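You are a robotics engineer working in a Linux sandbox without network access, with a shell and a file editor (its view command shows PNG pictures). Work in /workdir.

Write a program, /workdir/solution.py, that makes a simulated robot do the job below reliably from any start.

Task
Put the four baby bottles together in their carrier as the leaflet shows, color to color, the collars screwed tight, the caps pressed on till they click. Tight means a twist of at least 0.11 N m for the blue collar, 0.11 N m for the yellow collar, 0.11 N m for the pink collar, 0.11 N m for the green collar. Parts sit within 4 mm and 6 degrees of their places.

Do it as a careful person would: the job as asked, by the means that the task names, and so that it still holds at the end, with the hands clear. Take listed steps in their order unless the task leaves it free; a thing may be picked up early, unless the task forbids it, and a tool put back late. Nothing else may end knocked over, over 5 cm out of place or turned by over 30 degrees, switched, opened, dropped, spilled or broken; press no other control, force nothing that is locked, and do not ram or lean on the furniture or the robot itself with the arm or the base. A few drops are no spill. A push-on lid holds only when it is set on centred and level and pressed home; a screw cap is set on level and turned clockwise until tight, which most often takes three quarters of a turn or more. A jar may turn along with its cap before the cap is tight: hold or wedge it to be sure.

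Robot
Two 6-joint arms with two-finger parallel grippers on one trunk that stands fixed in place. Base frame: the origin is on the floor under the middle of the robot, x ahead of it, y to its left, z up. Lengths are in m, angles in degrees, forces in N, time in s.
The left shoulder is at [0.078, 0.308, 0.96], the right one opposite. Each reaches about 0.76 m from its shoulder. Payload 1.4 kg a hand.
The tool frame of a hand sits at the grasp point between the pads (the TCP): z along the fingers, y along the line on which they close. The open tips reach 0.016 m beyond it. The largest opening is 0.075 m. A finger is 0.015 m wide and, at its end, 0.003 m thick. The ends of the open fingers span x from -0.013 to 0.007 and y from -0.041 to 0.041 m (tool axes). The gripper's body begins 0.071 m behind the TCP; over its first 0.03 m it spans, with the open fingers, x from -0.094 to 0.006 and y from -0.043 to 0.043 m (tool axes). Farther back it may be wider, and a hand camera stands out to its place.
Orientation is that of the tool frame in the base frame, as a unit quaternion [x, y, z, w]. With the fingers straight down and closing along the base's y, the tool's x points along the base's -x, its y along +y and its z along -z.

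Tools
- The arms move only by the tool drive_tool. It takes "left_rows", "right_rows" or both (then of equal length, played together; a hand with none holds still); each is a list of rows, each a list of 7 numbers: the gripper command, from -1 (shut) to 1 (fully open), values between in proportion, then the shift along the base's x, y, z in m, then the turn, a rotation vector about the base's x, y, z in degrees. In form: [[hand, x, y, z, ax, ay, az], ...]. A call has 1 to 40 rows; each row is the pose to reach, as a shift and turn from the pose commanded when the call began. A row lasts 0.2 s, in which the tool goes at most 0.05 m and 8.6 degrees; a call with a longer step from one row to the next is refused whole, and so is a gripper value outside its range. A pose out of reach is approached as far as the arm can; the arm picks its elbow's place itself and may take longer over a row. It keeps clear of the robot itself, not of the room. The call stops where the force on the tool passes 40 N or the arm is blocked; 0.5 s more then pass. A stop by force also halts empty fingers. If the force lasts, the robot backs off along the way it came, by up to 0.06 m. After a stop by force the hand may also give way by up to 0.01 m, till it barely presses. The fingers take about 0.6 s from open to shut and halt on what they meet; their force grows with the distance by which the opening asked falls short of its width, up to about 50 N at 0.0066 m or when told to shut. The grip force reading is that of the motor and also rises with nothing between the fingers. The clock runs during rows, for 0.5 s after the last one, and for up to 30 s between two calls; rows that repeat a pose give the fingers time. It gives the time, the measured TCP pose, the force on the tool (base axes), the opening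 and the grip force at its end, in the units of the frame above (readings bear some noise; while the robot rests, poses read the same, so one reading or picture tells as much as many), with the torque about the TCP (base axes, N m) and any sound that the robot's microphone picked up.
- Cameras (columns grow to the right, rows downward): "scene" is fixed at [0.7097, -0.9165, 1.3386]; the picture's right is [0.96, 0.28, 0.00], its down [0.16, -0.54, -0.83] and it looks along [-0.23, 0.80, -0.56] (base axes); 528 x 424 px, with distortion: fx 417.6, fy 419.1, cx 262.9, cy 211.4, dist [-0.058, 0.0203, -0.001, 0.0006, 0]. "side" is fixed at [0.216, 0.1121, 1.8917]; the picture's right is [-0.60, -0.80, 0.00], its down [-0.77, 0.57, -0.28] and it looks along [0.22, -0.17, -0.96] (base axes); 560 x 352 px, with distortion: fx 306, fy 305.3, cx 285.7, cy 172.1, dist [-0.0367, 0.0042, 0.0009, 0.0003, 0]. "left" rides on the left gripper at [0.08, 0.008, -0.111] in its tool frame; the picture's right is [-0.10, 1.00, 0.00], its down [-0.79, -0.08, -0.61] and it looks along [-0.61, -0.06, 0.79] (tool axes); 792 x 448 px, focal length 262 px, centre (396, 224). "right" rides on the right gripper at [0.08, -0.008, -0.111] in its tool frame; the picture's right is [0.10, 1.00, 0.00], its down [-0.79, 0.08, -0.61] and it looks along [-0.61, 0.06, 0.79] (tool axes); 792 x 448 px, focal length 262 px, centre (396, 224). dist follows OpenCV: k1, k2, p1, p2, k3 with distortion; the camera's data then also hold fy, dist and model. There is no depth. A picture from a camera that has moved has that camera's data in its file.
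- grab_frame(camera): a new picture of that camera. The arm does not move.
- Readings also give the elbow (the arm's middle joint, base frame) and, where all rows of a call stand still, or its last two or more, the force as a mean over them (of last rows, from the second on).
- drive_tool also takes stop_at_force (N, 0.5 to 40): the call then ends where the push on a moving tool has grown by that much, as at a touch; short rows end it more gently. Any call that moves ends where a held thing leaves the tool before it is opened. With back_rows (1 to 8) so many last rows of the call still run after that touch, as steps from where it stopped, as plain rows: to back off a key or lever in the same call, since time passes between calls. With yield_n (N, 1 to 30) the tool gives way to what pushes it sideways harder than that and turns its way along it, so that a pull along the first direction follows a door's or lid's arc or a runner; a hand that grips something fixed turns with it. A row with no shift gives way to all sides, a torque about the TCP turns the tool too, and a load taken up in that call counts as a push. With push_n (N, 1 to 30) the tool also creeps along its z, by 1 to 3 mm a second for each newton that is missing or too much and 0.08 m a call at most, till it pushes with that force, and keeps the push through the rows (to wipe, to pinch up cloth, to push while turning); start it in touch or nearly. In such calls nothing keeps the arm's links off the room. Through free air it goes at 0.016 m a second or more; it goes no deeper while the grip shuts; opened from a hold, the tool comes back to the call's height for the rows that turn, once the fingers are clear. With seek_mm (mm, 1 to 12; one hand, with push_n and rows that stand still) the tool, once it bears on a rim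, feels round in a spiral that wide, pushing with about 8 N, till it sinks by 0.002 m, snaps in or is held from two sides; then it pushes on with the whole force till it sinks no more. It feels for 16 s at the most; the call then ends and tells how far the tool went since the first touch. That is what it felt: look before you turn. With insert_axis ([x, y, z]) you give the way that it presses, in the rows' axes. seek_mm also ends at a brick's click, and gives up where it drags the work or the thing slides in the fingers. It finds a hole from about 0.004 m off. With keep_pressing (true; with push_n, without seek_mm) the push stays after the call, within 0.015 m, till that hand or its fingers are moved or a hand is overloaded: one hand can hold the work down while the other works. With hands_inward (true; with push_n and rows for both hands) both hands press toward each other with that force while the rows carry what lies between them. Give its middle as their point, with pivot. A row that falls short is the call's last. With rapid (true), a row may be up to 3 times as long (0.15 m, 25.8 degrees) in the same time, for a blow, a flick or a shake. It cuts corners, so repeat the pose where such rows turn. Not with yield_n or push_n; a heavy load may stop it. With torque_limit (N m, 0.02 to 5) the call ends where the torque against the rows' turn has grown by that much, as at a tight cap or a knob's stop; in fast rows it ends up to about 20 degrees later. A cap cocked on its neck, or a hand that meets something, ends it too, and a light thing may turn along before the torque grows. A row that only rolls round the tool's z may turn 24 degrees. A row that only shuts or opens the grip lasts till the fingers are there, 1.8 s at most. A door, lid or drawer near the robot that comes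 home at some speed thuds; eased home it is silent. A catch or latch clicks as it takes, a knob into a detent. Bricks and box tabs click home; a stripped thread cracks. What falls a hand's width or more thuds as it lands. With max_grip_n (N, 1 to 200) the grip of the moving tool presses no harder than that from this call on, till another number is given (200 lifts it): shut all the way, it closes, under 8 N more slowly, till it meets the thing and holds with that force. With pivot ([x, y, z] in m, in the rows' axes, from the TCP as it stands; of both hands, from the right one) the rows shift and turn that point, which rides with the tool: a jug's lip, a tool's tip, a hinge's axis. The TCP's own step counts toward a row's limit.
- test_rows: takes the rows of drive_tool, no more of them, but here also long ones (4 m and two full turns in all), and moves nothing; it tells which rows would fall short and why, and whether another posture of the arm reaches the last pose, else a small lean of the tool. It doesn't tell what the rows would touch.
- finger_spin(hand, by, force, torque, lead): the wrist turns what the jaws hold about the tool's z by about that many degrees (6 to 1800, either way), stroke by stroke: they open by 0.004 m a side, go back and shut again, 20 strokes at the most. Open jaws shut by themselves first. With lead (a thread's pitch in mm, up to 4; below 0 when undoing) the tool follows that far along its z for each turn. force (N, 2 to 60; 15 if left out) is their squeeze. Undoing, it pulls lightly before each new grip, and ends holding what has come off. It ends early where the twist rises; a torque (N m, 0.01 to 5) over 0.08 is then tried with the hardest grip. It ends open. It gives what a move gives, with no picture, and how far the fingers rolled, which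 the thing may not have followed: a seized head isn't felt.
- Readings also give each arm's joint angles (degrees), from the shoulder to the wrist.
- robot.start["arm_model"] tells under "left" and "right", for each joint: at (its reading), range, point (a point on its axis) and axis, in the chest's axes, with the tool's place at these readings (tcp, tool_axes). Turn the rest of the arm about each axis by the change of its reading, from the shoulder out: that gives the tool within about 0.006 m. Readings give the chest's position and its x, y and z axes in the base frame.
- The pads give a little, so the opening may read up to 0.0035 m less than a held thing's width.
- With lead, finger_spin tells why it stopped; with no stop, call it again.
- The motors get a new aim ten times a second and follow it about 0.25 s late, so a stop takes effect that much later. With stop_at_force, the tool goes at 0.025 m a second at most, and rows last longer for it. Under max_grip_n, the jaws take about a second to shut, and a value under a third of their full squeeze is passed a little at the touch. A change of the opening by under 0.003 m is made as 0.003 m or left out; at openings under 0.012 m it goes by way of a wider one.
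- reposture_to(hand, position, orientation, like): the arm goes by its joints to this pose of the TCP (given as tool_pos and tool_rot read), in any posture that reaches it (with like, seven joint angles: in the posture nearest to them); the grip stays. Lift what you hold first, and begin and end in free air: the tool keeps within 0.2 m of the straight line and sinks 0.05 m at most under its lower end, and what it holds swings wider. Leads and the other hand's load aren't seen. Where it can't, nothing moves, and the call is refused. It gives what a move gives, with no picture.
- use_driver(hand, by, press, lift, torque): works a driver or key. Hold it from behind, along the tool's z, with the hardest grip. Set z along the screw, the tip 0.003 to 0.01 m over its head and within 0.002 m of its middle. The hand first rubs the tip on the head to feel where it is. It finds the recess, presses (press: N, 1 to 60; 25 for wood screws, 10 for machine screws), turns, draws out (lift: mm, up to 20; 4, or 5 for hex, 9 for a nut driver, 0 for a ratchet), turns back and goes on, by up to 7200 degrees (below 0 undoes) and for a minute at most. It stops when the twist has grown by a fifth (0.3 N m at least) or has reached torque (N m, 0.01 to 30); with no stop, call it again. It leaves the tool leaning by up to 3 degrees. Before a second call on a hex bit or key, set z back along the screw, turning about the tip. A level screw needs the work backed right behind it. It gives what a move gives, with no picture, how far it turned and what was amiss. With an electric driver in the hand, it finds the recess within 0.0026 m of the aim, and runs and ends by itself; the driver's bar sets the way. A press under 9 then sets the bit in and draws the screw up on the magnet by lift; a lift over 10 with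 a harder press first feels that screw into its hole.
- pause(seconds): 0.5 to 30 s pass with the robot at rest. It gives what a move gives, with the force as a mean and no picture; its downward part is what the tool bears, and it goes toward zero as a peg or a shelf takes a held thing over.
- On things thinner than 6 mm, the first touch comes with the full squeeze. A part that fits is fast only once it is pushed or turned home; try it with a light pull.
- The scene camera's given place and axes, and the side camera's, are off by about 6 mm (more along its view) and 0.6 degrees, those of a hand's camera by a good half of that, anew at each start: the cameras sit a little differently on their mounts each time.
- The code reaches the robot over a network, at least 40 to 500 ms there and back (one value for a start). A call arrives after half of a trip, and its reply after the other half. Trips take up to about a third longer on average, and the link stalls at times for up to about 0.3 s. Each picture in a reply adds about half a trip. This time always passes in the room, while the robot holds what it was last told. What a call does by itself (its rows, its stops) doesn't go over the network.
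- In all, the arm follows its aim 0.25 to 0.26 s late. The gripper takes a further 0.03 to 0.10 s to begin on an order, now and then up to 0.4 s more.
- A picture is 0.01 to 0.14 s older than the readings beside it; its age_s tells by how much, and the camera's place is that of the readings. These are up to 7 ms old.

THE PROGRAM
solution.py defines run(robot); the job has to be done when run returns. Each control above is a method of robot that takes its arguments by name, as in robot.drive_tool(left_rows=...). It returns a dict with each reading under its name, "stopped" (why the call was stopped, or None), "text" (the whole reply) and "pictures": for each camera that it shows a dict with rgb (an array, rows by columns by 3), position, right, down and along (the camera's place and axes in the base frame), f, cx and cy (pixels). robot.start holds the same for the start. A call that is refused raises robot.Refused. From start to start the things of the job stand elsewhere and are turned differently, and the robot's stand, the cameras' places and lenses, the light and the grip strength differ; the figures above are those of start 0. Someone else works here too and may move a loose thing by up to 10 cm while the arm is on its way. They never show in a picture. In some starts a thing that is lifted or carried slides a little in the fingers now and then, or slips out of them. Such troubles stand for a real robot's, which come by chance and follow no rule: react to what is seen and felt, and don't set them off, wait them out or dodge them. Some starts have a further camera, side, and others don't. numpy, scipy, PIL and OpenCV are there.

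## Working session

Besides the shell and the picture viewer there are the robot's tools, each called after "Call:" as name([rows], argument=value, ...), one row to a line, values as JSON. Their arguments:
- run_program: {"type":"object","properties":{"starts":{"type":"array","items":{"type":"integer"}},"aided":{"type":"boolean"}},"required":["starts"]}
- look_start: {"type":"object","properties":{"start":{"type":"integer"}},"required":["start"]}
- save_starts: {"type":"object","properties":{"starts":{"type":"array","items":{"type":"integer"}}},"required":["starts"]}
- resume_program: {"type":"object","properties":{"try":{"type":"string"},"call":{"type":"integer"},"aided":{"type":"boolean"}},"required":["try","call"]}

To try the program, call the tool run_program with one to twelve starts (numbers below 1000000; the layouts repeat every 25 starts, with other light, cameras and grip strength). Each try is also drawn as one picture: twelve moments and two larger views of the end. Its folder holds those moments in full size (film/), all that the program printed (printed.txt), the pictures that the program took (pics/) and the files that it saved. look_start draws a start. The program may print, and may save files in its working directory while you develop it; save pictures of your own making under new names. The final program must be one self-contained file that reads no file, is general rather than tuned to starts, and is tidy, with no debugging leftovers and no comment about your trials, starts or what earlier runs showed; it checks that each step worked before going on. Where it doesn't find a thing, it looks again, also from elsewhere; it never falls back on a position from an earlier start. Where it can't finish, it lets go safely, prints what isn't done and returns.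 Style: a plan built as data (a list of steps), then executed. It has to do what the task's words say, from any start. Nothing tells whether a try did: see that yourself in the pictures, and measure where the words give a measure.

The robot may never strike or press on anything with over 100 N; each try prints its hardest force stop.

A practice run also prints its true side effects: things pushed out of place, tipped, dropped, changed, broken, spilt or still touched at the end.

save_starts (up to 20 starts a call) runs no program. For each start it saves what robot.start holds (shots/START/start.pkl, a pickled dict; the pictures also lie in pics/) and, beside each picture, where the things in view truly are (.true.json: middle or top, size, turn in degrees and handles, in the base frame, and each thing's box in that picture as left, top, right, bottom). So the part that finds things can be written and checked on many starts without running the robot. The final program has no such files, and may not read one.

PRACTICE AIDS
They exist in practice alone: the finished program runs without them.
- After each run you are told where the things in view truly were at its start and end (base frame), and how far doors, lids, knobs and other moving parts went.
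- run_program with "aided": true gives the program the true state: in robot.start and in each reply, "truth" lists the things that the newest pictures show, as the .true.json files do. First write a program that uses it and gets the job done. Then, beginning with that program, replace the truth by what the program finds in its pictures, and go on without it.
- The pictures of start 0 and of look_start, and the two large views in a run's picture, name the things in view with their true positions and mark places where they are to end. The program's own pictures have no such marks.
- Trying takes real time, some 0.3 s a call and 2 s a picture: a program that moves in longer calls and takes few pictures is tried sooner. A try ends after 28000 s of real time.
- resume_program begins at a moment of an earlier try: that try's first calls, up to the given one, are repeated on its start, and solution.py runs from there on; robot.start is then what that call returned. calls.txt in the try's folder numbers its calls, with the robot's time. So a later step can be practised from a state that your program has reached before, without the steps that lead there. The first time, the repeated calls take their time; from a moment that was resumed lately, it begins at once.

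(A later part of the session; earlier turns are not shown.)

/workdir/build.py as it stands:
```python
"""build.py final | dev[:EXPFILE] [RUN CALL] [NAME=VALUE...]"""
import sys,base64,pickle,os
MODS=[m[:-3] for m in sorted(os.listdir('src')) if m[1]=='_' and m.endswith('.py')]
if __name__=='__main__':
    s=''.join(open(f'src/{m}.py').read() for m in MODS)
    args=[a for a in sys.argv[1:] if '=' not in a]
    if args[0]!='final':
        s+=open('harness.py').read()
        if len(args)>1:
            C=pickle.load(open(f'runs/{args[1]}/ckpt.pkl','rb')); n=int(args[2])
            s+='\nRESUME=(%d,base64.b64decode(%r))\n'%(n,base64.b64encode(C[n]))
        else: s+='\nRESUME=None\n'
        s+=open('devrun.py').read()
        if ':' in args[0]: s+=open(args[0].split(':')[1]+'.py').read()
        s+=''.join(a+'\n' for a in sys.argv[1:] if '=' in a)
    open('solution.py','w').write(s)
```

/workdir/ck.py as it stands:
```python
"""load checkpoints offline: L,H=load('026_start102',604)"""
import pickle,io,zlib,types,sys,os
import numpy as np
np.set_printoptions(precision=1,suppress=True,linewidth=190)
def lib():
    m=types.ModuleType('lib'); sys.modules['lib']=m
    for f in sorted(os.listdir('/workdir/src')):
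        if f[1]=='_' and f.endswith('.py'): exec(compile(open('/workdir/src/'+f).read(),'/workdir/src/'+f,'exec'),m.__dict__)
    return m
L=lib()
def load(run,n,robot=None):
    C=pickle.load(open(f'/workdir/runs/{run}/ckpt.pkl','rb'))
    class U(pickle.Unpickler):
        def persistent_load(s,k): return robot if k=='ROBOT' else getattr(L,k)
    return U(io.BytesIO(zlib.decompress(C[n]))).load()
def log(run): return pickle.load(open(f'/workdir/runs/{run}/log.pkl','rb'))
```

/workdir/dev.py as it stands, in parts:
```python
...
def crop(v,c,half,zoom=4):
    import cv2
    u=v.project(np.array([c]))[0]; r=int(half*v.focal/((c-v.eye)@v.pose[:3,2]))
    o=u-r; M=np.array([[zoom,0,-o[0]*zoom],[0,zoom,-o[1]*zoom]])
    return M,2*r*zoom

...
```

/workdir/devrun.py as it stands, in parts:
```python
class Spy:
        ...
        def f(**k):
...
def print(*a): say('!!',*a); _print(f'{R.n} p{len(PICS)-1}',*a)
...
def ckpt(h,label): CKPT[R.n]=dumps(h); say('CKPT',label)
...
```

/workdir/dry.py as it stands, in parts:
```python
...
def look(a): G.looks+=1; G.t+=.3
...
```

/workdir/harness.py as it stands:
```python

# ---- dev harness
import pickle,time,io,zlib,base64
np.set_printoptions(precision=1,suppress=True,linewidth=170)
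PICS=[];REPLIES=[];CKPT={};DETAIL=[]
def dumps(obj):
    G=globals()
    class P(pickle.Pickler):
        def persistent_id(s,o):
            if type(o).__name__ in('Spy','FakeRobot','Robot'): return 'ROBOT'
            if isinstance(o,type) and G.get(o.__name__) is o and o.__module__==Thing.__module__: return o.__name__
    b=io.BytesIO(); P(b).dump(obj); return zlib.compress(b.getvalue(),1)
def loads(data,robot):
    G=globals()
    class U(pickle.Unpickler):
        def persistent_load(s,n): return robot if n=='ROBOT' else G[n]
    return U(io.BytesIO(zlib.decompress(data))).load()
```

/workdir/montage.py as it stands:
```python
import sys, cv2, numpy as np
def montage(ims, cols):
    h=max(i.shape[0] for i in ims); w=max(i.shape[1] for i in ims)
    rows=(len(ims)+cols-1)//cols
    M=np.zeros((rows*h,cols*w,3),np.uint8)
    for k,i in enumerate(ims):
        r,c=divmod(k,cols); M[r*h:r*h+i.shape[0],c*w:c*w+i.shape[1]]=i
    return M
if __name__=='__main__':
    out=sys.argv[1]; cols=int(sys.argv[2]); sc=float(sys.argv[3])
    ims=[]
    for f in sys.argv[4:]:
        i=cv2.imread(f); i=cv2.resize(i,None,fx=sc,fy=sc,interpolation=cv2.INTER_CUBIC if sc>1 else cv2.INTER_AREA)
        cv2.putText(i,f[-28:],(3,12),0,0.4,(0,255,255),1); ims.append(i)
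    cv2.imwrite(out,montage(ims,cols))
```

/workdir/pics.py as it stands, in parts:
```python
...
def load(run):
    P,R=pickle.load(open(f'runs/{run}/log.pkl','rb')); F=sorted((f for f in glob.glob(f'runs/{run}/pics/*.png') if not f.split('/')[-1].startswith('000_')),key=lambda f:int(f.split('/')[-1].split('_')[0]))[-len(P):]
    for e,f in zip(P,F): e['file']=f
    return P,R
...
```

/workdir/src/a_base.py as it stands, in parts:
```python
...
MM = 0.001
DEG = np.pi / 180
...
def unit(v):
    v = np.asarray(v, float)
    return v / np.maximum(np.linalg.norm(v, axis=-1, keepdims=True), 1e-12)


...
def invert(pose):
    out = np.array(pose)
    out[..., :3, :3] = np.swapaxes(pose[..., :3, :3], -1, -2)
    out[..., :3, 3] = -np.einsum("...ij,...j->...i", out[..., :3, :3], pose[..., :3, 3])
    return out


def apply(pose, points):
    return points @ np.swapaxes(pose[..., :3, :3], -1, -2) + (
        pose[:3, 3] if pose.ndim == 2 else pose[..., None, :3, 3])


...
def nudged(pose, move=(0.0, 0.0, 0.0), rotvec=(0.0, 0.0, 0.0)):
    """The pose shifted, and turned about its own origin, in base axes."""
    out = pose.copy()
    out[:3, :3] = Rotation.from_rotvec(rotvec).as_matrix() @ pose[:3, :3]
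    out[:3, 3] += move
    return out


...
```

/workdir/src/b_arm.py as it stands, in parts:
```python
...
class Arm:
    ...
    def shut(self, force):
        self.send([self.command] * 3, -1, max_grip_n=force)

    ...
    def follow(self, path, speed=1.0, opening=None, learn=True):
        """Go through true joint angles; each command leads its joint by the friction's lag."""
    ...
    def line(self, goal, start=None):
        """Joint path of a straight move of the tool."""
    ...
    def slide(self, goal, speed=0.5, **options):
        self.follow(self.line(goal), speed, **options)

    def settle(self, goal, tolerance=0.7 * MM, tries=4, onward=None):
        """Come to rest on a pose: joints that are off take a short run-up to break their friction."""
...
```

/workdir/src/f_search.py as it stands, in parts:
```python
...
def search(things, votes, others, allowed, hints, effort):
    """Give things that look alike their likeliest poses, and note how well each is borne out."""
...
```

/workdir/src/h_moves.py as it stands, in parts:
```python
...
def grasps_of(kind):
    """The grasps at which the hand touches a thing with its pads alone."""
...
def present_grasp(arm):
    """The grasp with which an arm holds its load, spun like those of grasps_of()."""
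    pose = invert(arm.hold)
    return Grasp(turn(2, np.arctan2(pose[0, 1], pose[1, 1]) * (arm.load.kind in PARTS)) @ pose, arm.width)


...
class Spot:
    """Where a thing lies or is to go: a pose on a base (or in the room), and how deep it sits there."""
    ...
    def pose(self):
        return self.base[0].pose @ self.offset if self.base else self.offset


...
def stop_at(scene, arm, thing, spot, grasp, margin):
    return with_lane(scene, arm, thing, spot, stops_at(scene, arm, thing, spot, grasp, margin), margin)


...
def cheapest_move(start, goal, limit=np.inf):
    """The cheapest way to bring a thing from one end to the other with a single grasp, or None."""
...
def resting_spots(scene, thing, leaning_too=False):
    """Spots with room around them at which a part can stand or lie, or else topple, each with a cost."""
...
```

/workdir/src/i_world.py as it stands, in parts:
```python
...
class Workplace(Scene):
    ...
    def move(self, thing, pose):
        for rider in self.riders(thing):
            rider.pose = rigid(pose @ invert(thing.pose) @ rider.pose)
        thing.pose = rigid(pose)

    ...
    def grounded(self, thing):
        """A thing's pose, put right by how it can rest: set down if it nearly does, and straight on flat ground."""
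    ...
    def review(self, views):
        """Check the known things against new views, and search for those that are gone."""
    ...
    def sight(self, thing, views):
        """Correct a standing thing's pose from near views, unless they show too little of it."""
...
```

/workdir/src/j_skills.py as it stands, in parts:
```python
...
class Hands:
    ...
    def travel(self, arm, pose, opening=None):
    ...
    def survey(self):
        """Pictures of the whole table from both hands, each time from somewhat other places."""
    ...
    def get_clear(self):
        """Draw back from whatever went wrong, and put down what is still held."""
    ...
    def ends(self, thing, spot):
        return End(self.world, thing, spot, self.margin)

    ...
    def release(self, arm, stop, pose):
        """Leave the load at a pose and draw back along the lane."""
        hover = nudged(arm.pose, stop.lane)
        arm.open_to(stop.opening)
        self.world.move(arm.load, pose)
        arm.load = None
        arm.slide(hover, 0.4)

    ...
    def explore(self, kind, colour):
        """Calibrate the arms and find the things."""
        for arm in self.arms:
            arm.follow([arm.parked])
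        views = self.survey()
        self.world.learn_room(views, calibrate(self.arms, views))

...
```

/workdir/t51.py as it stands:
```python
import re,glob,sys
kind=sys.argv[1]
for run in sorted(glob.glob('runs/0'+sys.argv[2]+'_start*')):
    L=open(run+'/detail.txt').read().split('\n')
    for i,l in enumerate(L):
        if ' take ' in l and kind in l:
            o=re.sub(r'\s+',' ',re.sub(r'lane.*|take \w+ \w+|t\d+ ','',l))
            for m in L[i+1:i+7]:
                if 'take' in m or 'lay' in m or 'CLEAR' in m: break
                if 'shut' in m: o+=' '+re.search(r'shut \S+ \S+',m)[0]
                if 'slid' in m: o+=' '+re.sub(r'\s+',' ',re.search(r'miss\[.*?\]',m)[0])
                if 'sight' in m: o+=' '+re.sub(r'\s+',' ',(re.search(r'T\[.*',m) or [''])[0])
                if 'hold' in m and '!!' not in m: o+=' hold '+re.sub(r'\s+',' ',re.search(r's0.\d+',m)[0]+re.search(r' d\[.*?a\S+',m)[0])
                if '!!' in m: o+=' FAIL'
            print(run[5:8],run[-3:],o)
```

```bash
cd /workdir; export OMP_NUM_THREADS=1; cat > crop.py <<'E'
"""crop.py OUT run:idx ... : the part of hand pictures between the fingers"""
import pickle,glob,cv2,sys
from montage import montage
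ims=[]
for a in sys.argv[2:]:
    run,I=a.split(':')
    P,R=pickle.load(open(f'runs/{run}/log.pkl','rb')); F=sorted((f for f in glob.glob(f'runs/{run}/pics/*.png') if not f.split('/')[-1].startswith('000_')),key=lambda f:int(f.split('/')[-1].split('_')[0]))[-len(P):]
    for i in map(int,I.split(',')):
        im=cv2.imread(F[i]); c=cv2.resize(im[130:300,311:481],(400,400),interpolation=cv2.INTER_CUBIC); cv2.putText(c,f"{run[-3:]} {i} {P[i]['opening']*1e3:.1f} {P[i]['note']}",(3,14),0,.45,(0,255,255),1); ims.append(c)
cv2.imwrite(sys.argv[1],montage(ims,4))
E
python crop.py /tmp/a.png 030_start131:29,37,38,46 030_start126:29,30,37,38 030_start139:29,30,31,35; python - <<'E'
from ck import *
for run,I in (('030_start131',(28,29,30,36,37,38,42,43)),('030_start126',(28,29,30,36,37,38)),('030_start139',(28,29,30,34,35))):
    P,R=log(run)
    for i in I:
        tool=P[i]['pose']@L.invert(P[i]['mount'])
        c=[t for t in P[i]['truth'] if 'nipple' in t['name']]; t=min(c,key=lambda t:np.linalg.norm(tool[:3,3]-t['centre']))
        print(run[-3:],i,t['centre'],t['size'],t['yaw'],t['tilt'],t['foot_top_z'],'in tool',L.apply(L.invert(tool),np.array(t['centre']))*1e3,'y head',np.degrees(np.arctan2(tool[1,1],tool[0,1])).round(),'yz',tool[2,1].round(2))
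E
```

```text
131 28 [0.68, -0.246, 0.766] [0.035, 0.035, 0.042] 70.0 23 [0.738, 0.795] in tool [32.   9.6 49.2] y head 99.0 yz -0.18
131 29 [0.68, -0.246, 0.766] [0.035, 0.035, 0.042] 70.0 22 [0.738, 0.795] in tool [-4.5 -0.1  7.6] y head 99.0 yz -0.18
131 30 [0.673, -0.248, 0.812] [0.035, 0.035, 0.042] 70.0 24 [0.783, 0.841] in tool [-3.  -0.9  7.9] y head 99.0 yz -0.18
131 36 [0.344, -0.25, 0.766] [0.035, 0.035, 0.042] -166.0 21 [0.738, 0.794] in tool [12.9  2.7 49.3] y head 74.0 yz -0.01
131 37 [0.344, -0.249, 0.766] [0.035, 0.035, 0.042] -164.0 23 [0.738, 0.795] in tool [ 3.2 -1.   0.5] y head 74.0 yz 0.0
131 38 [0.343, -0.25, 0.815] [0.035, 0.035, 0.042] -164.0 24 [0.787, 0.844] in tool [ 2.5 -1.5  0.8] y head 74.0 yz 0.0
131 42 [0.338, -0.25, 0.766] [0.035, 0.035, 0.042] -164.0 22 [0.738, 0.794] in tool [ 3.6 -2.3  0. ] y head 74.0 yz -0.0
131 43 [0.339, -0.251, 0.766] [0.035, 0.035, 0.042] -164.0 19 [0.739, 0.793] in tool [23.4 -3.5 44. ] y head 74.0 yz -0.0
126 28 [0.591, -0.267, 0.767] [0.035, 0.035, 0.042] 116.0 26 [0.737, 0.796] in tool [ 5.7  2.  40.8] y head 87.0 yz -0.01
126 29 [0.591, -0.267, 0.767] [0.035, 0.035, 0.042] 115.0 26 [0.737, 0.796] in tool [-4.5 -0.7  3.4] y head 87.0 yz -0.0
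126 30 [0.589, -0.267, 0.804] [0.035, 0.035, 0.042] 115.0 26 [0.774, 0.833] in tool [-4.6  0.4  2.8] y head 87.0 yz 0.0
126 36 [0.245, -0.257, 0.766] [0.035, 0.035, 0.042] -176.0 21 [0.74, 0.793] in tool [-7.4 -5.  51.1] y head 70.0 yz 0.12
126 37 [0.244, -0.257, 0.766] [0.035, 0.035, 0.042] -176.0 20 [0.739, 0.792] in tool [ 3.4 -1.7  3.4] y head 69.0 yz 0.1
126 38 [0.247, -0.258, 0.813] [0.035, 0.035, 0.042] -176.0 21 [0.786, 0.84] in tool [ 2.8 -1.1  3.4] y head 70.0 yz 0.1
139 28 [0.46, -0.279, 0.766] [0.035, 0.035, 0.042] 75.0 18 [0.739, 0.792] in tool [-11.9   1.6  45.1] y head 171.0 yz -0.06
139 29 [0.457, -0.279, 0.766] [0.035, 0.035, 0.042] 82.0 20 [0.74, 0.792] in tool [ 1.6 -0.6  1.3] y head 171.0 yz -0.05
139 30 [0.462, -0.281, 0.814] [0.035, 0.035, 0.042] 81.0 19 [0.787, 0.84] in tool [ 1.2 -0.7  2.6] y head 170.0 yz -0.06
139 34 [0.461, -0.28, 0.766] [0.035, 0.035, 0.042] 82.0 20 [0.739, 0.792] in tool [ 2.9 -0.7  3.6] y head 171.0 yz -0.05
139 35 [0.461, -0.28, 0.766] [0.035, 0.035, 0.042] 82.0 20 [0.739, 0.792] in tool [-12.5  -0.7  45.3] y head 171.0 yz -0.05
```

View /tmp/a.png

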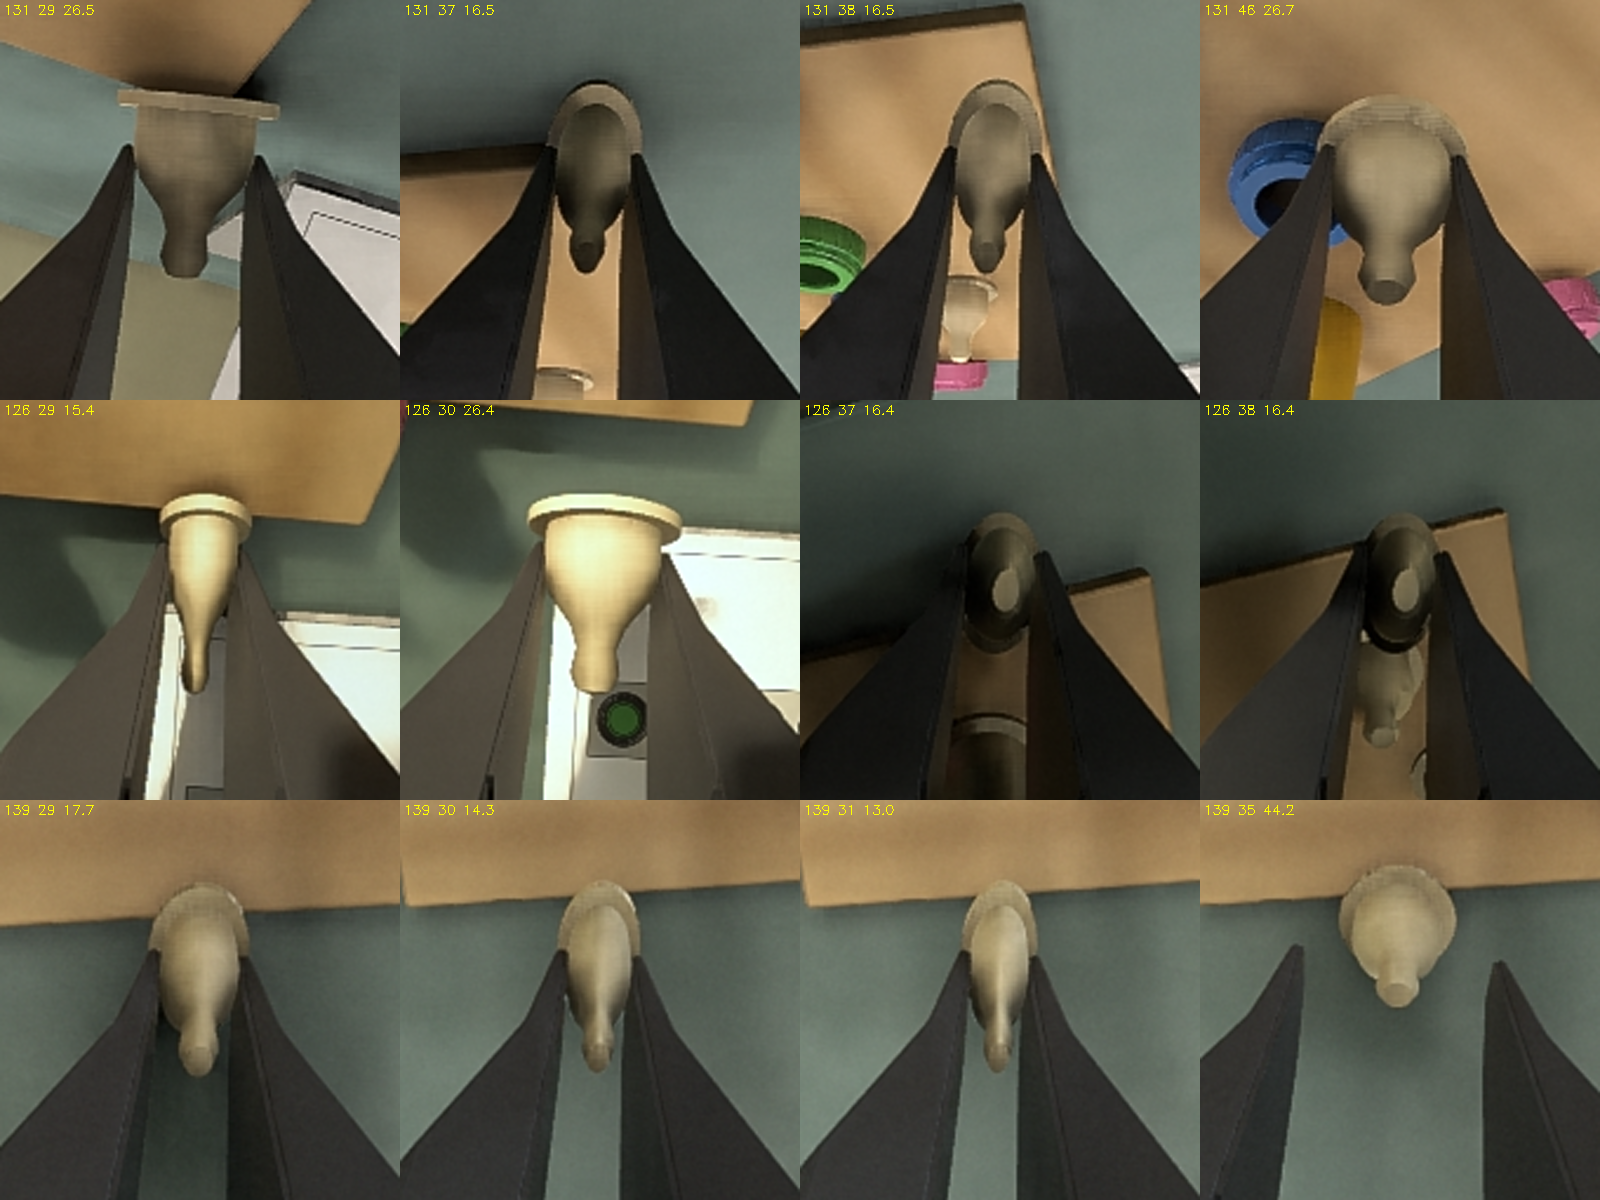

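```bash
cd /workdir; cat > exp14.py <<'E'
def EXPERIMENT(h):
    h.explore('',''); w=h.world; ckpt(h,'explored')
    N=sorted([t for t in w.parts if t.kind=='nipple' and t.pose is not None],key=lambda t:-t.tilt)
    tilted=[t for t in N if t.tilt>5*DEG]; up=[t for t in N if t.tilt<=5*DEG]
    G=grasps_of('nipple'); base=[g.cost for g in G]
    def tell(arm,tag): arm.look(); _print(R.n,f'p{len(PICS)-1}',tag,f'{arm.opening*1e3:.1f}')
    def carry(th,teat,lying):
        for g,c in zip(G,base): g.cost=c+(50 if (g.width<.02)!=teat else 0)
        e=h.ends(th,Spot(th.pose)); m=None
        for cost,spot in resting_spots(w,th):
            if (spot.pose[2,2]<.9)==lying and (m:=cheapest_move(e,h.ends(th,spot),40)): break
        if not m: _print('no move'); return
        arm,stop=m.arm,m.stop
        h.travel(arm,stop.hover,stop.opening); hold=invert(stop.pose)@th.pose; w.sight(th,[arm.look()]); pose=th.pose@invert(hold)
        hover,near=nudged(pose,stop.lane),nudged(pose,.018*unit(stop.lane))
        arm.follow(arm.line(hover)+arm.line(near,hover),.45); arm.settle(near,1.5*MM,tries=1,onward=pose); arm.slide(pose,.15); arm.settle(pose,1.5*MM,tries=1)
        _print('nipple tilt %.0f lean %.0f w%.0f'%(th.tilt/DEG,np.arctan2(m.grasp.pose[0,2],-m.grasp.pose[2,2])/DEG,m.grasp.width*1e3),'to lying' if lying else 'to upright')
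        arm.shut(6); tell(arm,' ground'); arm.load,arm.width,arm.hold=th,m.grasp.width,hold
        arm.slide(hover,.4); tell(arm,' lifted')
        stop=stop_at(w,arm,th,spot,present_grasp(arm),0); h.travel(arm,stop.hover); tell(arm,' over spot')
        arm.slide(nudged(stop.pose,.012*unit(stop.lane)),.35); arm.slide(nudged(stop.pose,-.001*unit(stop.lane)),.12); tell(arm,' down')
        h.release(arm,stop,stop.pose@arm.hold)
        try: w.sight(th,[arm.look()]); w.move(th,w.grounded(th))
        except Failed: _print('lost'); h.get_clear(); w.review(h.survey())
    jobs=[]
    if tilted: jobs+=[(tilted[-1],False,False),(tilted[-1],False,False)]
    if len(tilted)>1: jobs+=[(tilted[-2],True,False),(tilted[-2],False,False)]
    jobs+=[(up[-1],False,True),(up[-1],False,False)]
    for job in jobs:
        try: carry(*job)
        except Failed as t: _print('failed',t); h.get_clear(); w.review(h.survey())
E
python build.py dev:exp14
```

```text
(no output)
```

Call:
run_program(starts=[139,131,126], aided=true)

```text
start 139: the program ran to its end; ended at 192 s after 112 calls; force stops 0; side effects: none; picture: runs/031_start139/film.png
truly, at the start (base frame, m): bottle carrier middle [0.363, -0.094, 0.758], turned 3.0 degrees; blue baby bottle middle [0.22, 0.317, 0.808], turned 58.0 degrees; vent tube middle [0.303, 0.113, 0.756], turned -27.0 degrees; bottle nipple middle [0.245, -0.333, 0.77], turned 90.0 degrees; yellow baby bottle middle [0.431, 0.207, 0.808], turned -131.0 degrees; vent tube middle [0.354, 0.114, 0.756], turned 6.0 degrees; bottle nipple middle [0.31, -0.345, 0.77], turned -123.0 degrees; pink baby bottle middle [0.381, 0.317, 0.808], turned -12.0 degrees; vent tube middle [0.215, 0.24, 0.756], turned -85.0 degrees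; bottle nipple middle [0.379, -0.32, 0.77], turned -61.0 degrees; green baby bottle middle [0.298, 0.238, 0.808], turned -102.0 degrees; vent tube middle [0.488, 0.136, 0.806], turned 89.0 degrees; bottle nipple middle [0.46, -0.279, 0.766], turned 75.0 degrees; blue collar middle [0.405, -0.415, 0.758], turned 90.0 degrees; blue bottle cap middle [0.325, -0.497, 0.774], turned 90.0 degrees; yellow collar middle [0.2, -0.416, 0.757], turned -45.0 degrees
truly, at the end (base frame, m): bottle carrier middle [0.363, -0.094, 0.758], turned 3.0 degrees; blue baby bottle middle [0.22, 0.317, 0.808], turned 58.0 degrees; vent tube middle [0.303, 0.113, 0.756], turned -27.0 degrees; bottle nipple middle [0.322, 0.007, 0.761], turned -150.0 degrees; yellow baby bottle middle [0.431, 0.207, 0.808], turned -131.0 degrees; vent tube middle [0.354, 0.114, 0.756], turned 6.0 degrees; bottle nipple middle [0.31, -0.345, 0.77], turned -123.0 degrees; pink baby bottle middle [0.381, 0.317, 0.808], turned -12.0 degrees; vent tube middle [0.215, 0.24, 0.756], turned -85.0 degrees; bottle nipple middle [0.465, -0.342, 0.77], turned -60.0 degrees; green baby bottle middle [0.298, 0.238, 0.808], turned -102.0 degrees; vent tube middle [0.488, 0.136, 0.806], turned 89.0 degrees; bottle nipple middle [0.248, 0.009, 0.761], turned 89.0 degrees; blue collar middle [0.405, -0.415, 0.758], turned 90.0 degrees; blue bottle cap middle [0.325, -0.497, 0.774], turned 90.0 degrees; yellow collar middle [0.2, -0.416, 0.757], turned -45.0 degrees
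nipple tilt 18 lean 0 w28 to upright
68 p29  ground 14.8
70 p30  lifted 14.8
72 p31  over spot 14.8
75 p32  down 26.0
nipple tilt 0 lean 0 w28 to upright
85 p35  ground 34.8
87 p36  lifted 34.8
89 p37  over spot 34.8
92 p38  down 34.8
no move
nipple tilt 0 lean 0 w28 to upright
102 p41  ground 26.8
104 p42  lifted 26.8
106 p43  over spot 26.8
109 p44  down 26.8
calls 112 t192 cpu 42

start 131: the program ran to its end; ended at 280 s after 153 calls; force stops 0; side effects: none; picture: runs/031_start131/film.png
truly, at the start (base frame, m): bottle carrier middle [0.508, -0.037, 0.758], turned -152.0 degrees; blue baby bottle middle [0.366, 0.464, 0.767], turned -1.0 degrees; vent tube middle [0.329, 0.236, 0.753], turned 98.0 degrees; bottle nipple middle [0.622, -0.503, 0.765], turned 165.0 degrees; yellow baby bottle middle [0.634, 0.23, 0.808], turned 97.0 degrees; vent tube middle [0.475, 0.141, 0.756], turned 142.0 degrees; bottle nipple middle [0.344, -0.25, 0.766], turned -167.0 degrees; pink baby bottle middle [0.487, 0.366, 0.808], turned 148.0 degrees; vent tube middle [0.553, 0.178, 0.759], turned 153.0 degrees; bottle nipple middle [0.539, -0.306, 0.77], turned 64.0 degrees; green baby bottle middle [0.505, 0.266, 0.808], turned 99.0 degrees; vent tube middle [0.45, 0.253, 0.761], turned -161.0 degrees; bottle nipple middle [0.68, -0.246, 0.766], turned 70.0 degrees; blue collar middle [0.555, -0.365, 0.758], turned 90.0 degrees; blue bottle cap middle [0.465, -0.481, 0.774], turned -5.0 degrees; yellow collar middle [0.37, -0.353, 0.758], turned -153.0 degrees
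truly, at the end (base frame, m): bottle carrier middle [0.508, -0.037, 0.758], turned -152.0 degrees; blue baby bottle middle [0.366, 0.464, 0.767], turned -1.0 degrees; vent tube middle [0.329, 0.236, 0.753], turned 98.0 degrees; bottle nipple middle [0.355, 0.081, 0.761], turned -99.0 degrees; yellow baby bottle middle [0.634, 0.23, 0.808], turned 97.0 degrees; vent tube middle [0.475, 0.141, 0.756], turned 142.0 degrees; bottle nipple middle [0.347, 0.003, 0.761], turned -108.0 degrees; pink baby bottle middle [0.487, 0.366, 0.808], turned 148.0 degrees; vent tube middle [0.553, 0.178, 0.759], turned 153.0 degrees; bottle nipple middle [0.416, 0.038, 0.761], turned -166.0 degrees; green baby bottle middle [0.505, 0.266, 0.808], turned 99.0 degrees; vent tube middle [0.45, 0.253, 0.761], turned -161.0 degrees; bottle nipple middle [0.68, -0.246, 0.766], turned 70.0 degrees; blue collar middle [0.555, -0.365, 0.758], turned 90.0 degrees; blue bottle cap middle [0.465, -0.481, 0.774], turned -5.0 degrees; yellow collar middle [0.37, -0.353, 0.758], turned -153.0 degrees
nipple tilt 16 lean 45 w28 to upright
67 p29  ground 15.9
69 p30  lifted 15.9
71 p31  over spot 15.9
74 p32  down 26.5
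nipple tilt 0 lean 0 w28 to upright
86 p35  ground 26.5
88 p36  lifted 26.5
90 p37  over spot 26.5
93 p38  down 26.5
nipple tilt 22 lean 0 w11 to upright
105 p41  ground 10.5
107 p42  lifted 10.5
109 p43  over spot 10.5
112 p44  down 10.5
nipple tilt 0 lean 0 w28 to upright
124 p47  ground 26.7
126 p48  lifted 26.7
128 p49  over spot 26.7
131 p50  down 26.7
no move
nipple tilt 0 lean 7 w28 to upright
143 p53  ground 26.7
145 p54  lifted 26.7
147 p55  over spot 26.7
150 p56  down 26.7
calls 153 t279 cpu 42

start 126: the program ran to its end; ended at 244 s after 148 calls; force stops 0; side effects: none; picture: runs/031_start126/film.png
truly, at the start (base frame, m): bottle carrier middle [0.425, -0.024, 0.758], turned 171.0 degrees; blue baby bottle middle [0.284, 0.306, 0.808], turned 179.0 degrees; vent tube middle [0.216, 0.175, 0.752], turned 173.0 degrees; bottle nipple middle [0.245, -0.257, 0.766], turned -176.0 degrees; yellow baby bottle middle [0.661, 0.253, 0.767], turned -89.0 degrees; vent tube middle [0.419, 0.163, 0.756], turned 7.0 degrees; bottle nipple middle [0.361, -0.257, 0.77], turned -63.0 degrees; pink baby bottle middle [0.486, 0.478, 0.767], turned 176.0 degrees; vent tube middle [0.387, 0.388, 0.757], turned 15.0 degrees; bottle nipple middle [0.305, -0.275, 0.77], turned -175.0 degrees; green baby bottle middle [0.375, 0.265, 0.808], turned -65.0 degrees; vent tube middle [0.504, 0.207, 0.761], turned 9.0 degrees; bottle nipple middle [0.591, -0.267, 0.767], turned 116.0 degrees; blue collar middle [0.467, -0.276, 0.758], turned -102.0 degrees; blue bottle cap middle [0.339, -0.511, 0.765], turned 89.0 degrees; yellow collar middle [0.269, -0.399, 0.758], turned -97.0 degrees
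truly, at the end (base frame, m): bottle carrier middle [0.425, -0.024, 0.758], turned 171.0 degrees; blue baby bottle middle [0.284, 0.306, 0.808], turned 179.0 degrees; vent tube middle [0.216, 0.175, 0.752], turned 173.0 degrees; bottle nipple middle [0.345, 0.1, 0.761], turned 5.0 degrees; yellow baby bottle middle [0.661, 0.253, 0.767], turned -89.0 degrees; vent tube middle [0.419, 0.163, 0.756], turned 7.0 degrees; bottle nipple middle [0.361, -0.257, 0.77], turned -63.0 degrees; pink baby bottle middle [0.486, 0.478, 0.767], turned 176.0 degrees; vent tube middle [0.387, 0.388, 0.757], turned 15.0 degrees; bottle nipple middle [0.269, -0.114, 0.761], turned -133.0 degrees; green baby bottle middle [0.375, 0.265, 0.808], turned -65.0 degrees; vent tube middle [0.504, 0.207, 0.761], turned 9.0 degrees; bottle nipple middle [0.35, -0.128, 0.761], turned 151.0 degrees; blue collar middle [0.467, -0.276, 0.758], turned -102.0 degrees; blue bottle cap middle [0.339, -0.511, 0.765], turned 89.0 degrees; yellow collar middle [0.269, -0.399, 0.758], turned -97.0 degrees
nipple tilt 19 lean -30 w28 to upright
66 p29  ground 15.2
68 p30  lifted 15.2
71 p31  over spot 15.2
74 p32  down 25.6
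nipple tilt 0 lean 0 w28 to upright
85 p35  ground 26.6
87 p36  lifted 26.8
89 p37  over spot 26.8
92 p38  down 26.8
nipple tilt 25 lean 45 w11 to upright
104 p41  ground 10.6
106 p42  lifted 10.6
108 p43  over spot 10.6
111 p44  down 10.4
nipple tilt 0 lean 0 w28 to upright
121 p47  ground 26.4
123 p48  lifted 26.4
125 p49  over spot 26.4
128 p50  down 26.4
no move
nipple tilt 0 lean 0 w28 to upright
138 p53  ground 26.4
140 p54  lifted 26.4
142 p55  over spot 26.4
145 p56  down 26.4
calls 148 t244 cpu 43
```

```bash
cd /workdir; for k in cap collar bottle tube; do echo == $k; for r in 28 29; do python t51.py $k $r; done | grep -v "take carrier" | python -c "
import sys,re
n=0
for l in sys.stdin:
    w=re.search(r' w(\d+)',l); s=re.search(r'shut (\S+)',l); n+=1
    if 'FAIL' in l or not s or abs(float(s[1])-float(w[1])+0.8)>2.0: print(l.strip()[:200])
print(n,'takes')
"; done
```

```text
== cap
028 115 767 p182 right cost0.4 w46 lean38 at[ 462.1 -178. 774. ] til  miss[-1.6 -1.8 -0.7] shut 42.9 f7.1 hold s0.64 d[-0.7 0.3 -0.5] a1.0
028 120 588 p129 right cost0.4 w46 lean38 at[ 293. -404.3 765. ] til T[ 0.1 -1.5 -3.8] tilt 0/13 FAIL
029 131 987 p292 right cost0.3 w46 lean23 at[ 529.5 -496.9 771.3] til  miss[-0.6 0.4 0.6] shut 42.9 f11.8 hold s0.73 d[-2.7 -0.3 3.9] a0.8
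029 137 919 p244 right cost0.0 w46 lean7 at[ 484.1 -292.1 774. ] til  miss[-3.5 -2.5 -3.1] shut 41.3 f11.3 hold s0.62 d[-2.6 0.2 2.5] a1.8
029 144 739 p186 right cost0.1 w46 lean15 at[ 463.5 -494.5 774. ] til T[-0.3 0.2 -0.5] tilt 0/0 miss[-0.7 1.3 -1.2] shut 43.1 f11.7 hold s0.71 d[-3. 0.2 2. ] a0.6
61 takes
== collar
029 131 769 p255 right cost0.9 w48 lean60 at[ 676.9 -344.5 758.1] til  FAIL
66 takes
== bottle
91 takes
== tube
028 113 166 p56 left cost0.6 w20 lean45 at[471.4 297.4 760.7] til T[-1.8 -0.2 -0.4] tilt 81/81 miss[-2.5 -2.1 -2.4] shut 18.4 f8.0 hold s0.24 d[0.3 0.1 0.6] a3.3 FAIL
028 114 166 p56 left cost2.5 w20 lean82 at[353.4 113.8 756. ] til T[-0.4 0.6 -0. ] tilt 88/87 miss[-2.4 1.2 -2.3] FAIL
028 117 202 p68 left cost3.7 w20 lean90 at[513.7 270.4 756.6] til T[-3. 0.1 0.2] tilt 89/87 miss[-0.4 -0.8 0.2] shut 26.7 f11.3 FAIL
028 117 269 p97 left cost5.6 w20 lean90 at[510.8 268.8 756.6] til T[-3.7 -1.4 0.1] tilt 89/87 miss[ 0. -0.5 8.4] shut 34.3 f9.9 FAIL
028 118 285 p100 left cost5.2 w20 lean-60 at[306.4 257.8 755.8] til T[ 0.3 -1.1 0.6] tilt 88/87 miss[-0.8 2.1 -0.7] shut 17.2 f8.9 hold s0.49 d[-2.1 0.4 10.9] a8.5
029 122 188 p61 right cost5.6 w20 lean75 at[348.7 260.9 760.7] til T[ 0.8 0.1 -0. ] tilt 82/82 miss[-0. -1.4 -0.7] shut 0.3 f0.0 FAIL
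029 135 206 p66 left cost3.3 w36 lean113 at[604.6 235. 751.7] til T[-2.6 0.7 -0. ] tilt 84/82 FAIL
029 144 216 p69 left cost7.4 w20 lean-60 at[713.2 93.7 751.7] til T[ 2.5 -2.6 -0.4] tilt 82/82 FAIL
108 takes
```

```bash
cd /workdir; ls shots | tr '\n' ' '; python - <<'E'
import json,glob,os
for d in sorted(glob.glob('shots/*'),key=lambda d:int(d.split('/')[1])):
    seen={}
    for f in glob.glob(d+'/pics/*.true.json'):
        T=json.load(open(f)); T=T if isinstance(T,list) else T.get('things',T)
        for t in T:
            seen[(t['name'],tuple(t['centre']))]=t
    print(d,[ (t['tilt']) for (n,c),t in seen.items() if 'nipple' in n],'cap',[t['tilt'] for (n,c),t in seen.items() if 'cap' in n],'collar',[t['tilt'] for (n,c),t in seen.items() if 'collar' in n])
E
```

```text
0 1 10 11 12 13 14 15 16 17 18 19 2 20 21 22 23 24 3 4 5 6 7 8 9 shots/0 [0, 0, 0, 0] cap [0] collar [0, 0]
shots/1 [21, 0, 0, 26] cap [0] collar [0, 0]
shots/2 [0, 0, 0, 0] cap [15] collar [0, 0]
shots/3 [0, 0, 0, 0] cap [0] collar [0, 0]
shots/4 [0, 0, 0, 0] cap [0] collar [0, 0]
shots/5 [0, 0, 0, 0] cap [0] collar [0, 0]
shots/6 [17, 21, 0, 23] cap [0] collar [0, 0]
shots/7 [0, 0, 0, 23] cap [0] collar [0, 17]
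shots/8 [0, 0, 0, 0] cap [0] collar [0, 0]
shots/9 [0, 0, 0, 0] cap [13] collar [0, 0]
shots/10 [0, 0, 0, 0] cap [0] collar [0, 0]
shots/11 [0, 0, 0, 0] cap [0] collar [0, 0]
shots/12 [0, 0, 0, 0] cap [0] collar [0, 0]
shots/13 [0, 0, 0, 0] cap [12] collar [0, 0]
shots/14 [0, 0, 0, 18] cap [0] collar [0, 20]
shots/15 [30, 0, 0, 30] cap [0] collar [0, 0]
shots/16 [0, 24, 0, 0] cap [0] collar [0, 18]
shots/17 [0, 0, 0, 0] cap [0] collar [0, 20]
shots/18 [0, 0, 0, 0] cap [0] collar [0, 18]
shots/19 [0, 0, 0, 0] cap [0] collar [0, 0]
shots/20 [0, 0, 0, 0] cap [13] collar [0, 0]
shots/21 [0, 0, 0, 0] cap [0] collar [0, 0]
shots/22 [0, 0, 0, 24] cap [0] collar [0, 0]
shots/23 [0, 0, 0, 16] cap [0] collar [0, 19]
shots/24 [0, 0, 0, 0] cap [0] collar [17, 0]
```

```bash
cd /workdir
grep -n "CKPT put cap blue" runs/029_start128/detail.txt; awk '/CKPT put cap blue/,/CKPT put cap yellow/' runs/029_start128/detail.txt | cut -c1-200; tail -25 runs/029_start128/detail.txt | cut -c1-200
```

```text
473:863 t2004 p229 CKPT put cap blue
863 t2004 p229 CKPT put cap blue
863 t2004 p229   take blue cap right cost0.0 w46 lean7 at[ 466.5 -381.   774. ] tilt0 lane[ 0.  0. 48.] open62
866 t2012 p230    sight blue cap s0.68 n105 p1.00 d[-0.9  0.9 -0.1] a0.1 T[-1.5 -0.1 -0.1] tilt 0/0
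869 t2018 p230    slid miss[-0.5  0.3 -1.8] F[-0.2  0.1  1.1]
870 t2021 p230    shut 44.6 f8.0 z779.5
872 t2023 p231    hold blue cap s0.73 n73 p0.90 d[-1.3 -0.4  2.4] a0.4 T[ 0.7 -1.1 -3.1] tilt 1/1
872 t2023 p231   lay blue cap at[373.2 -46.5 871.7]
874 t2028 p232    hold blue cap s0.71 n73 p0.92 d[-0.1  0.   0.1] a0.0 T[ 0.6  0.9 -2. ] tilt 1/1
874 t2028 p232    sight blue bottle s0.63 n195 p0.98 d[0.1 0.1 0.4] a0.2 T[-0.8 -0.5 -0.1] tilt 0/0
876 t2031 p233    hold blue cap s0.70 n78 p0.93 d[ 1.4 -0.1 -1.6] a0.1 T[-1.7 -0.3 -1. ] tilt 1/1
876 t2031 p233    sight blue bottle s0.67 n144 p1.00 d[-0.5  0.5  0.4] a0.2 T[-1.4  0.1  0.3] tilt 0/0
879 t2038 p233    slid miss[ 0.1 -0.3  2.3] F[3.8 1.7 6.4]
880 t2040 p233    ## heard: snap
882 t2042 p234    sight blue bottle s0.69 n116 p1.01 d[ 0.9 -1.   0.3] a0.1 T[-0.4 -1.   0.6] tilt 0/0
882 t2042 p234    sits blue cap True s0.66 n104 miss[-1.   0.7 -0.8] a0.6 T[-0.7 -1.2 -0. ] tilt 1/0
882 t2042 p234 CKPT press cap blue
884 t2045 p235    sight blue bottle s0.66 n233 p0.95 d[ 0.1 -0.1  0.1] a0.4 T[-0.3 -1.1  0.7] tilt 0/0
887 t2052 p235    slid miss[-1.2  0.7 -1.6] F[1.1 0.4 2.1]
888 t2055 p235    bear [ -0.  -0. -22.] F[ 0.4 -0.4 21.6] Mz-0.01 d[-1.8 -0.1 -4.7]
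889 t2058 p235    bear [ -0.  -0. -31.] F[ 0.2  0.  28.5] Mz0.01 d[ -3.1  -1.3 -11.2]
890 t2059 p235    bear [-0. -0. -0.] F[2.8 2.  2.2] Mz0.00 d[-0.9 -0.4 -1.6]
892 t2062 p236    sight blue bottle s0.64 n230 p0.98 d[-0.8  0.6 -0.3] a0.4 T[-0.1 -0.5  0.4] tilt 0/0
892 t2062 p236    sits blue cap True s0.66 n108 miss[-0.7  0.3  1.8] a0.8 T[-1.3 -0.7  0.3] tilt 0/0
892 t2062 p236 CKPT put cap yellow
976 t2248 p256    slid miss[-0.1  0.6  2.2] F[ 4.  -0.9  1.5]
977 t2251 p256    ## heard: snap
977 t2251 p256    bear [ -0.  -0. -22.] F[ 1.3 -0.4 20.6] Mz0.01 d[ -8.8   2.1 -11.5]
978 t2253 p256    bear [-0. -0. -0.] F[-3.4  1.5  0.1] Mz0.01 d[-3.5  1.3 -3.7]
980 t2255 p257    sight green bottle s0.67 n210 p0.85 d[ 0.6  0.2 -0.7] a0.5 T[-0.3 -0.2  0.2] tilt 1/0
980 t2255 p257    sits green cap True s0.72 n104 miss[-0.3  1.4  1.1] a1.1
980 t2255 p257 CKPT inspect bottles 
986 t2268 p260    sight white carrier s0.58 n4222 p0.93 d[ 1.9 -0.6 -0.5] a0.2 T[ 0.4 -0.7 -1.2] tilt 0/0 MULTI
986 t2268 p260    sits blue bottle True s0.80 n231 miss[-0.2  0.2  0.6] a0.1 T[ 0.  -0.6 -0.2] tilt 0/0
986 t2268 p260    sight blue bottle s0.73 n400 p1.00 d[ 0.  -0.   0.5] a0.4 T[ 0.  -0.6 -0.3] tilt 0/0
986 t2268 p260    sits blue cap True s0.72 n102 miss[ 0.1 -0.7  0.8] a1.8 T[ 1.  -0.4 -1.4] tilt 2/0
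986 t2268 p260    sight white carrier s0.59 n4212 p0.92 d[ 0.1 -0.1 -0. ] a0.2 T[ 0.5 -0.8 -1.2] tilt 0/0 MULTI
986 t2268 p260    sits yellow bottle True s0.74 n297 miss[0.  2.5 0.8] a0.6 T[ 0.   0.1 -0.4] tilt 1/0
986 t2268 p260    sight yellow bottle s0.71 n688 p0.96 d[0.2 0.  0.1] a0.4 T[ 0.2  0.1 -1.1] tilt 0/0
986 t2268 p260    sits yellow cap True s0.75 n287 miss[-0.4  0.2  0.1] a0.8
986 t2268 p260    sight white carrier s0.60 n4207 p0.94 d[-0.1 -0.1  0.2] a0.2 T[ 0.4 -0.9 -1. ] tilt 0/0 MULTI
986 t2268 p260    sits pink bottle True s0.75 n300 miss[-0.   0.6  0.2] a0.2 T[ 0.8  0.2 -1.1] tilt 0/0
986 t2268 p260    sight pink bottle s0.72 n688 p0.98 d[ 0.3 -0.3 -0.2] a0.6 T[ 1.  -0.1 -1.5] tilt 1/0
986 t2268 p260    sits pink cap True s0.74 n287 miss[0.6 1.3 0. ] a1.4
986 t2268 p260    sight white carrier s0.61 n4215 p0.94 d[0.1 0.  0.1] a0.3 T[ 0.5 -0.9 -0.9] tilt 0/0 MULTI
986 t2268 p260    sits green bottle True s0.71 n227 miss[-0.3  0.3 -0.2] a0.4 T[ 1.  -0.4 -1.6] tilt 1/0
986 t2268 p260    sight green bottle s0.68 n420 p0.98 d[ 0.3 -0.2 -0.6] a0.2 T[ 1.3 -0.6 -2. ] tilt 0/0
986 t2268 p260    sits green cap True s0.64 n122 miss[ 0.5  0.8 -0. ] a0.8
986 t2268 p260 CLEAR
987 t2278 p260 !! All four bottles are put together.
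```

```bash
cd /workdir; export OMP_NUM_THREADS=1; cat > t53.py <<'E'
from ck import *
import re,glob,sys
for run in sorted(glob.glob('runs/'+sys.argv[1]+'_start*')):
    D=open(run+'/detail.txt').read().split('\n'); P,R=log(run[5:])
    cur=None; out={}
    for l in D:
        m=re.search(r'CKPT (put|press) cap (\w+)',l)
        if m: cur=m[2]; out[cur]=out.get(cur,'')+' |'+m[1]
        elif 'CKPT' in l: cur=None
        elif cur:
            if 'heard' in l: out[cur]+=' SNAP@'+l.split()[0]
            if 'slid' in l and 'lay' in out[cur]: out[cur]+=' s'+l.split()[0]+re.sub(r'\s+',' ',re.search(r'miss\[.*? (\S+)\]',l)[1])+'/F'+re.search(r'F\[.*? (\S+)\]',l)[1]
            if ' lay ' in l: out[cur]+=' lay'
            if 'bear' in l and '-0.]' not in l: out[cur]+=' B'+re.search(r'F\[.*? (\S+)\]',l)[1]
            if 'sits' in l and 'cap' in l:
                out[cur]+=' z'+re.search(r'miss\[.*? (\S+)\]',l)[1]
                if cur=='blue':
                    t=[t for t in P[int(l.split()[2][1:])]['truth'] if t['name']=='blue bottle cap']
                    out[cur]+=' TRUE'+str(t[0]['foot_top_z'] if t else '')
    for c,o in out.items(): print(run[5:8],run[-3:],c[:2],o)
E
python t53.py '02[689]'
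```

```text
026 111 bl  |put lay s6724.5/F6.7 z-2.5 TRUE[0.872, 0.922] |press s6810.8/F0.8 SNAP@682 B17.9 z1.1 TRUE[0.87, 0.92]
026 111 ye  |put lay s7001.2/F3.9 z-2.4 |press s7071.1/F1.8 SNAP@708 B20.2 z1.9
026 111 pi  |put lay s7262.1/F3.6 z-1.2 |press s7330.4/F2.1 SNAP@734 B19. z1.6
026 111 gr  |put lay s7511.7/F2.4 SNAP@752 z-0.1
028 113 bl  |put lay s6401.5/F1.5 z-1.6 TRUE[0.872, 0.922] |press s6470.5/F0.5 SNAP@648 B20.6 z0.5 TRUE[0.87, 0.92]
028 113 ye  |put lay s6660.8/F5.9 z-2.7 |press s675-0.8/F0.5 SNAP@676 B19.9 z1.5
028 113 pi  |put lay s6954.9/F4.3 z-2.1 |press s703-0.4/F0.5 SNAP@704 B19.5 z0.8
028 113 gr  |put lay s7231.4/F2.6 z-3.6 |press s731-0.7/F0.5 SNAP@732 B18.6 z0.7Traceback (most recent call last):
  File "/workdir/t53.py", line 12, in <module>
    if 'slid' in l and 'lay' in out[cur]: out[cur]+=' s'+l.split()[0]+re.sub(r'\s+',' ',re.search(r'miss\[.*? (\S+)\]',l)[1])+'/F'+re.search(r'F\[.*? (\S+)\]',l)[1]
                                                                                                                                   ~~~~~~~~~~~~~~~~~~~~~~~~~~~~~~^^^
TypeError: 'NoneType' object is not subscriptable
```

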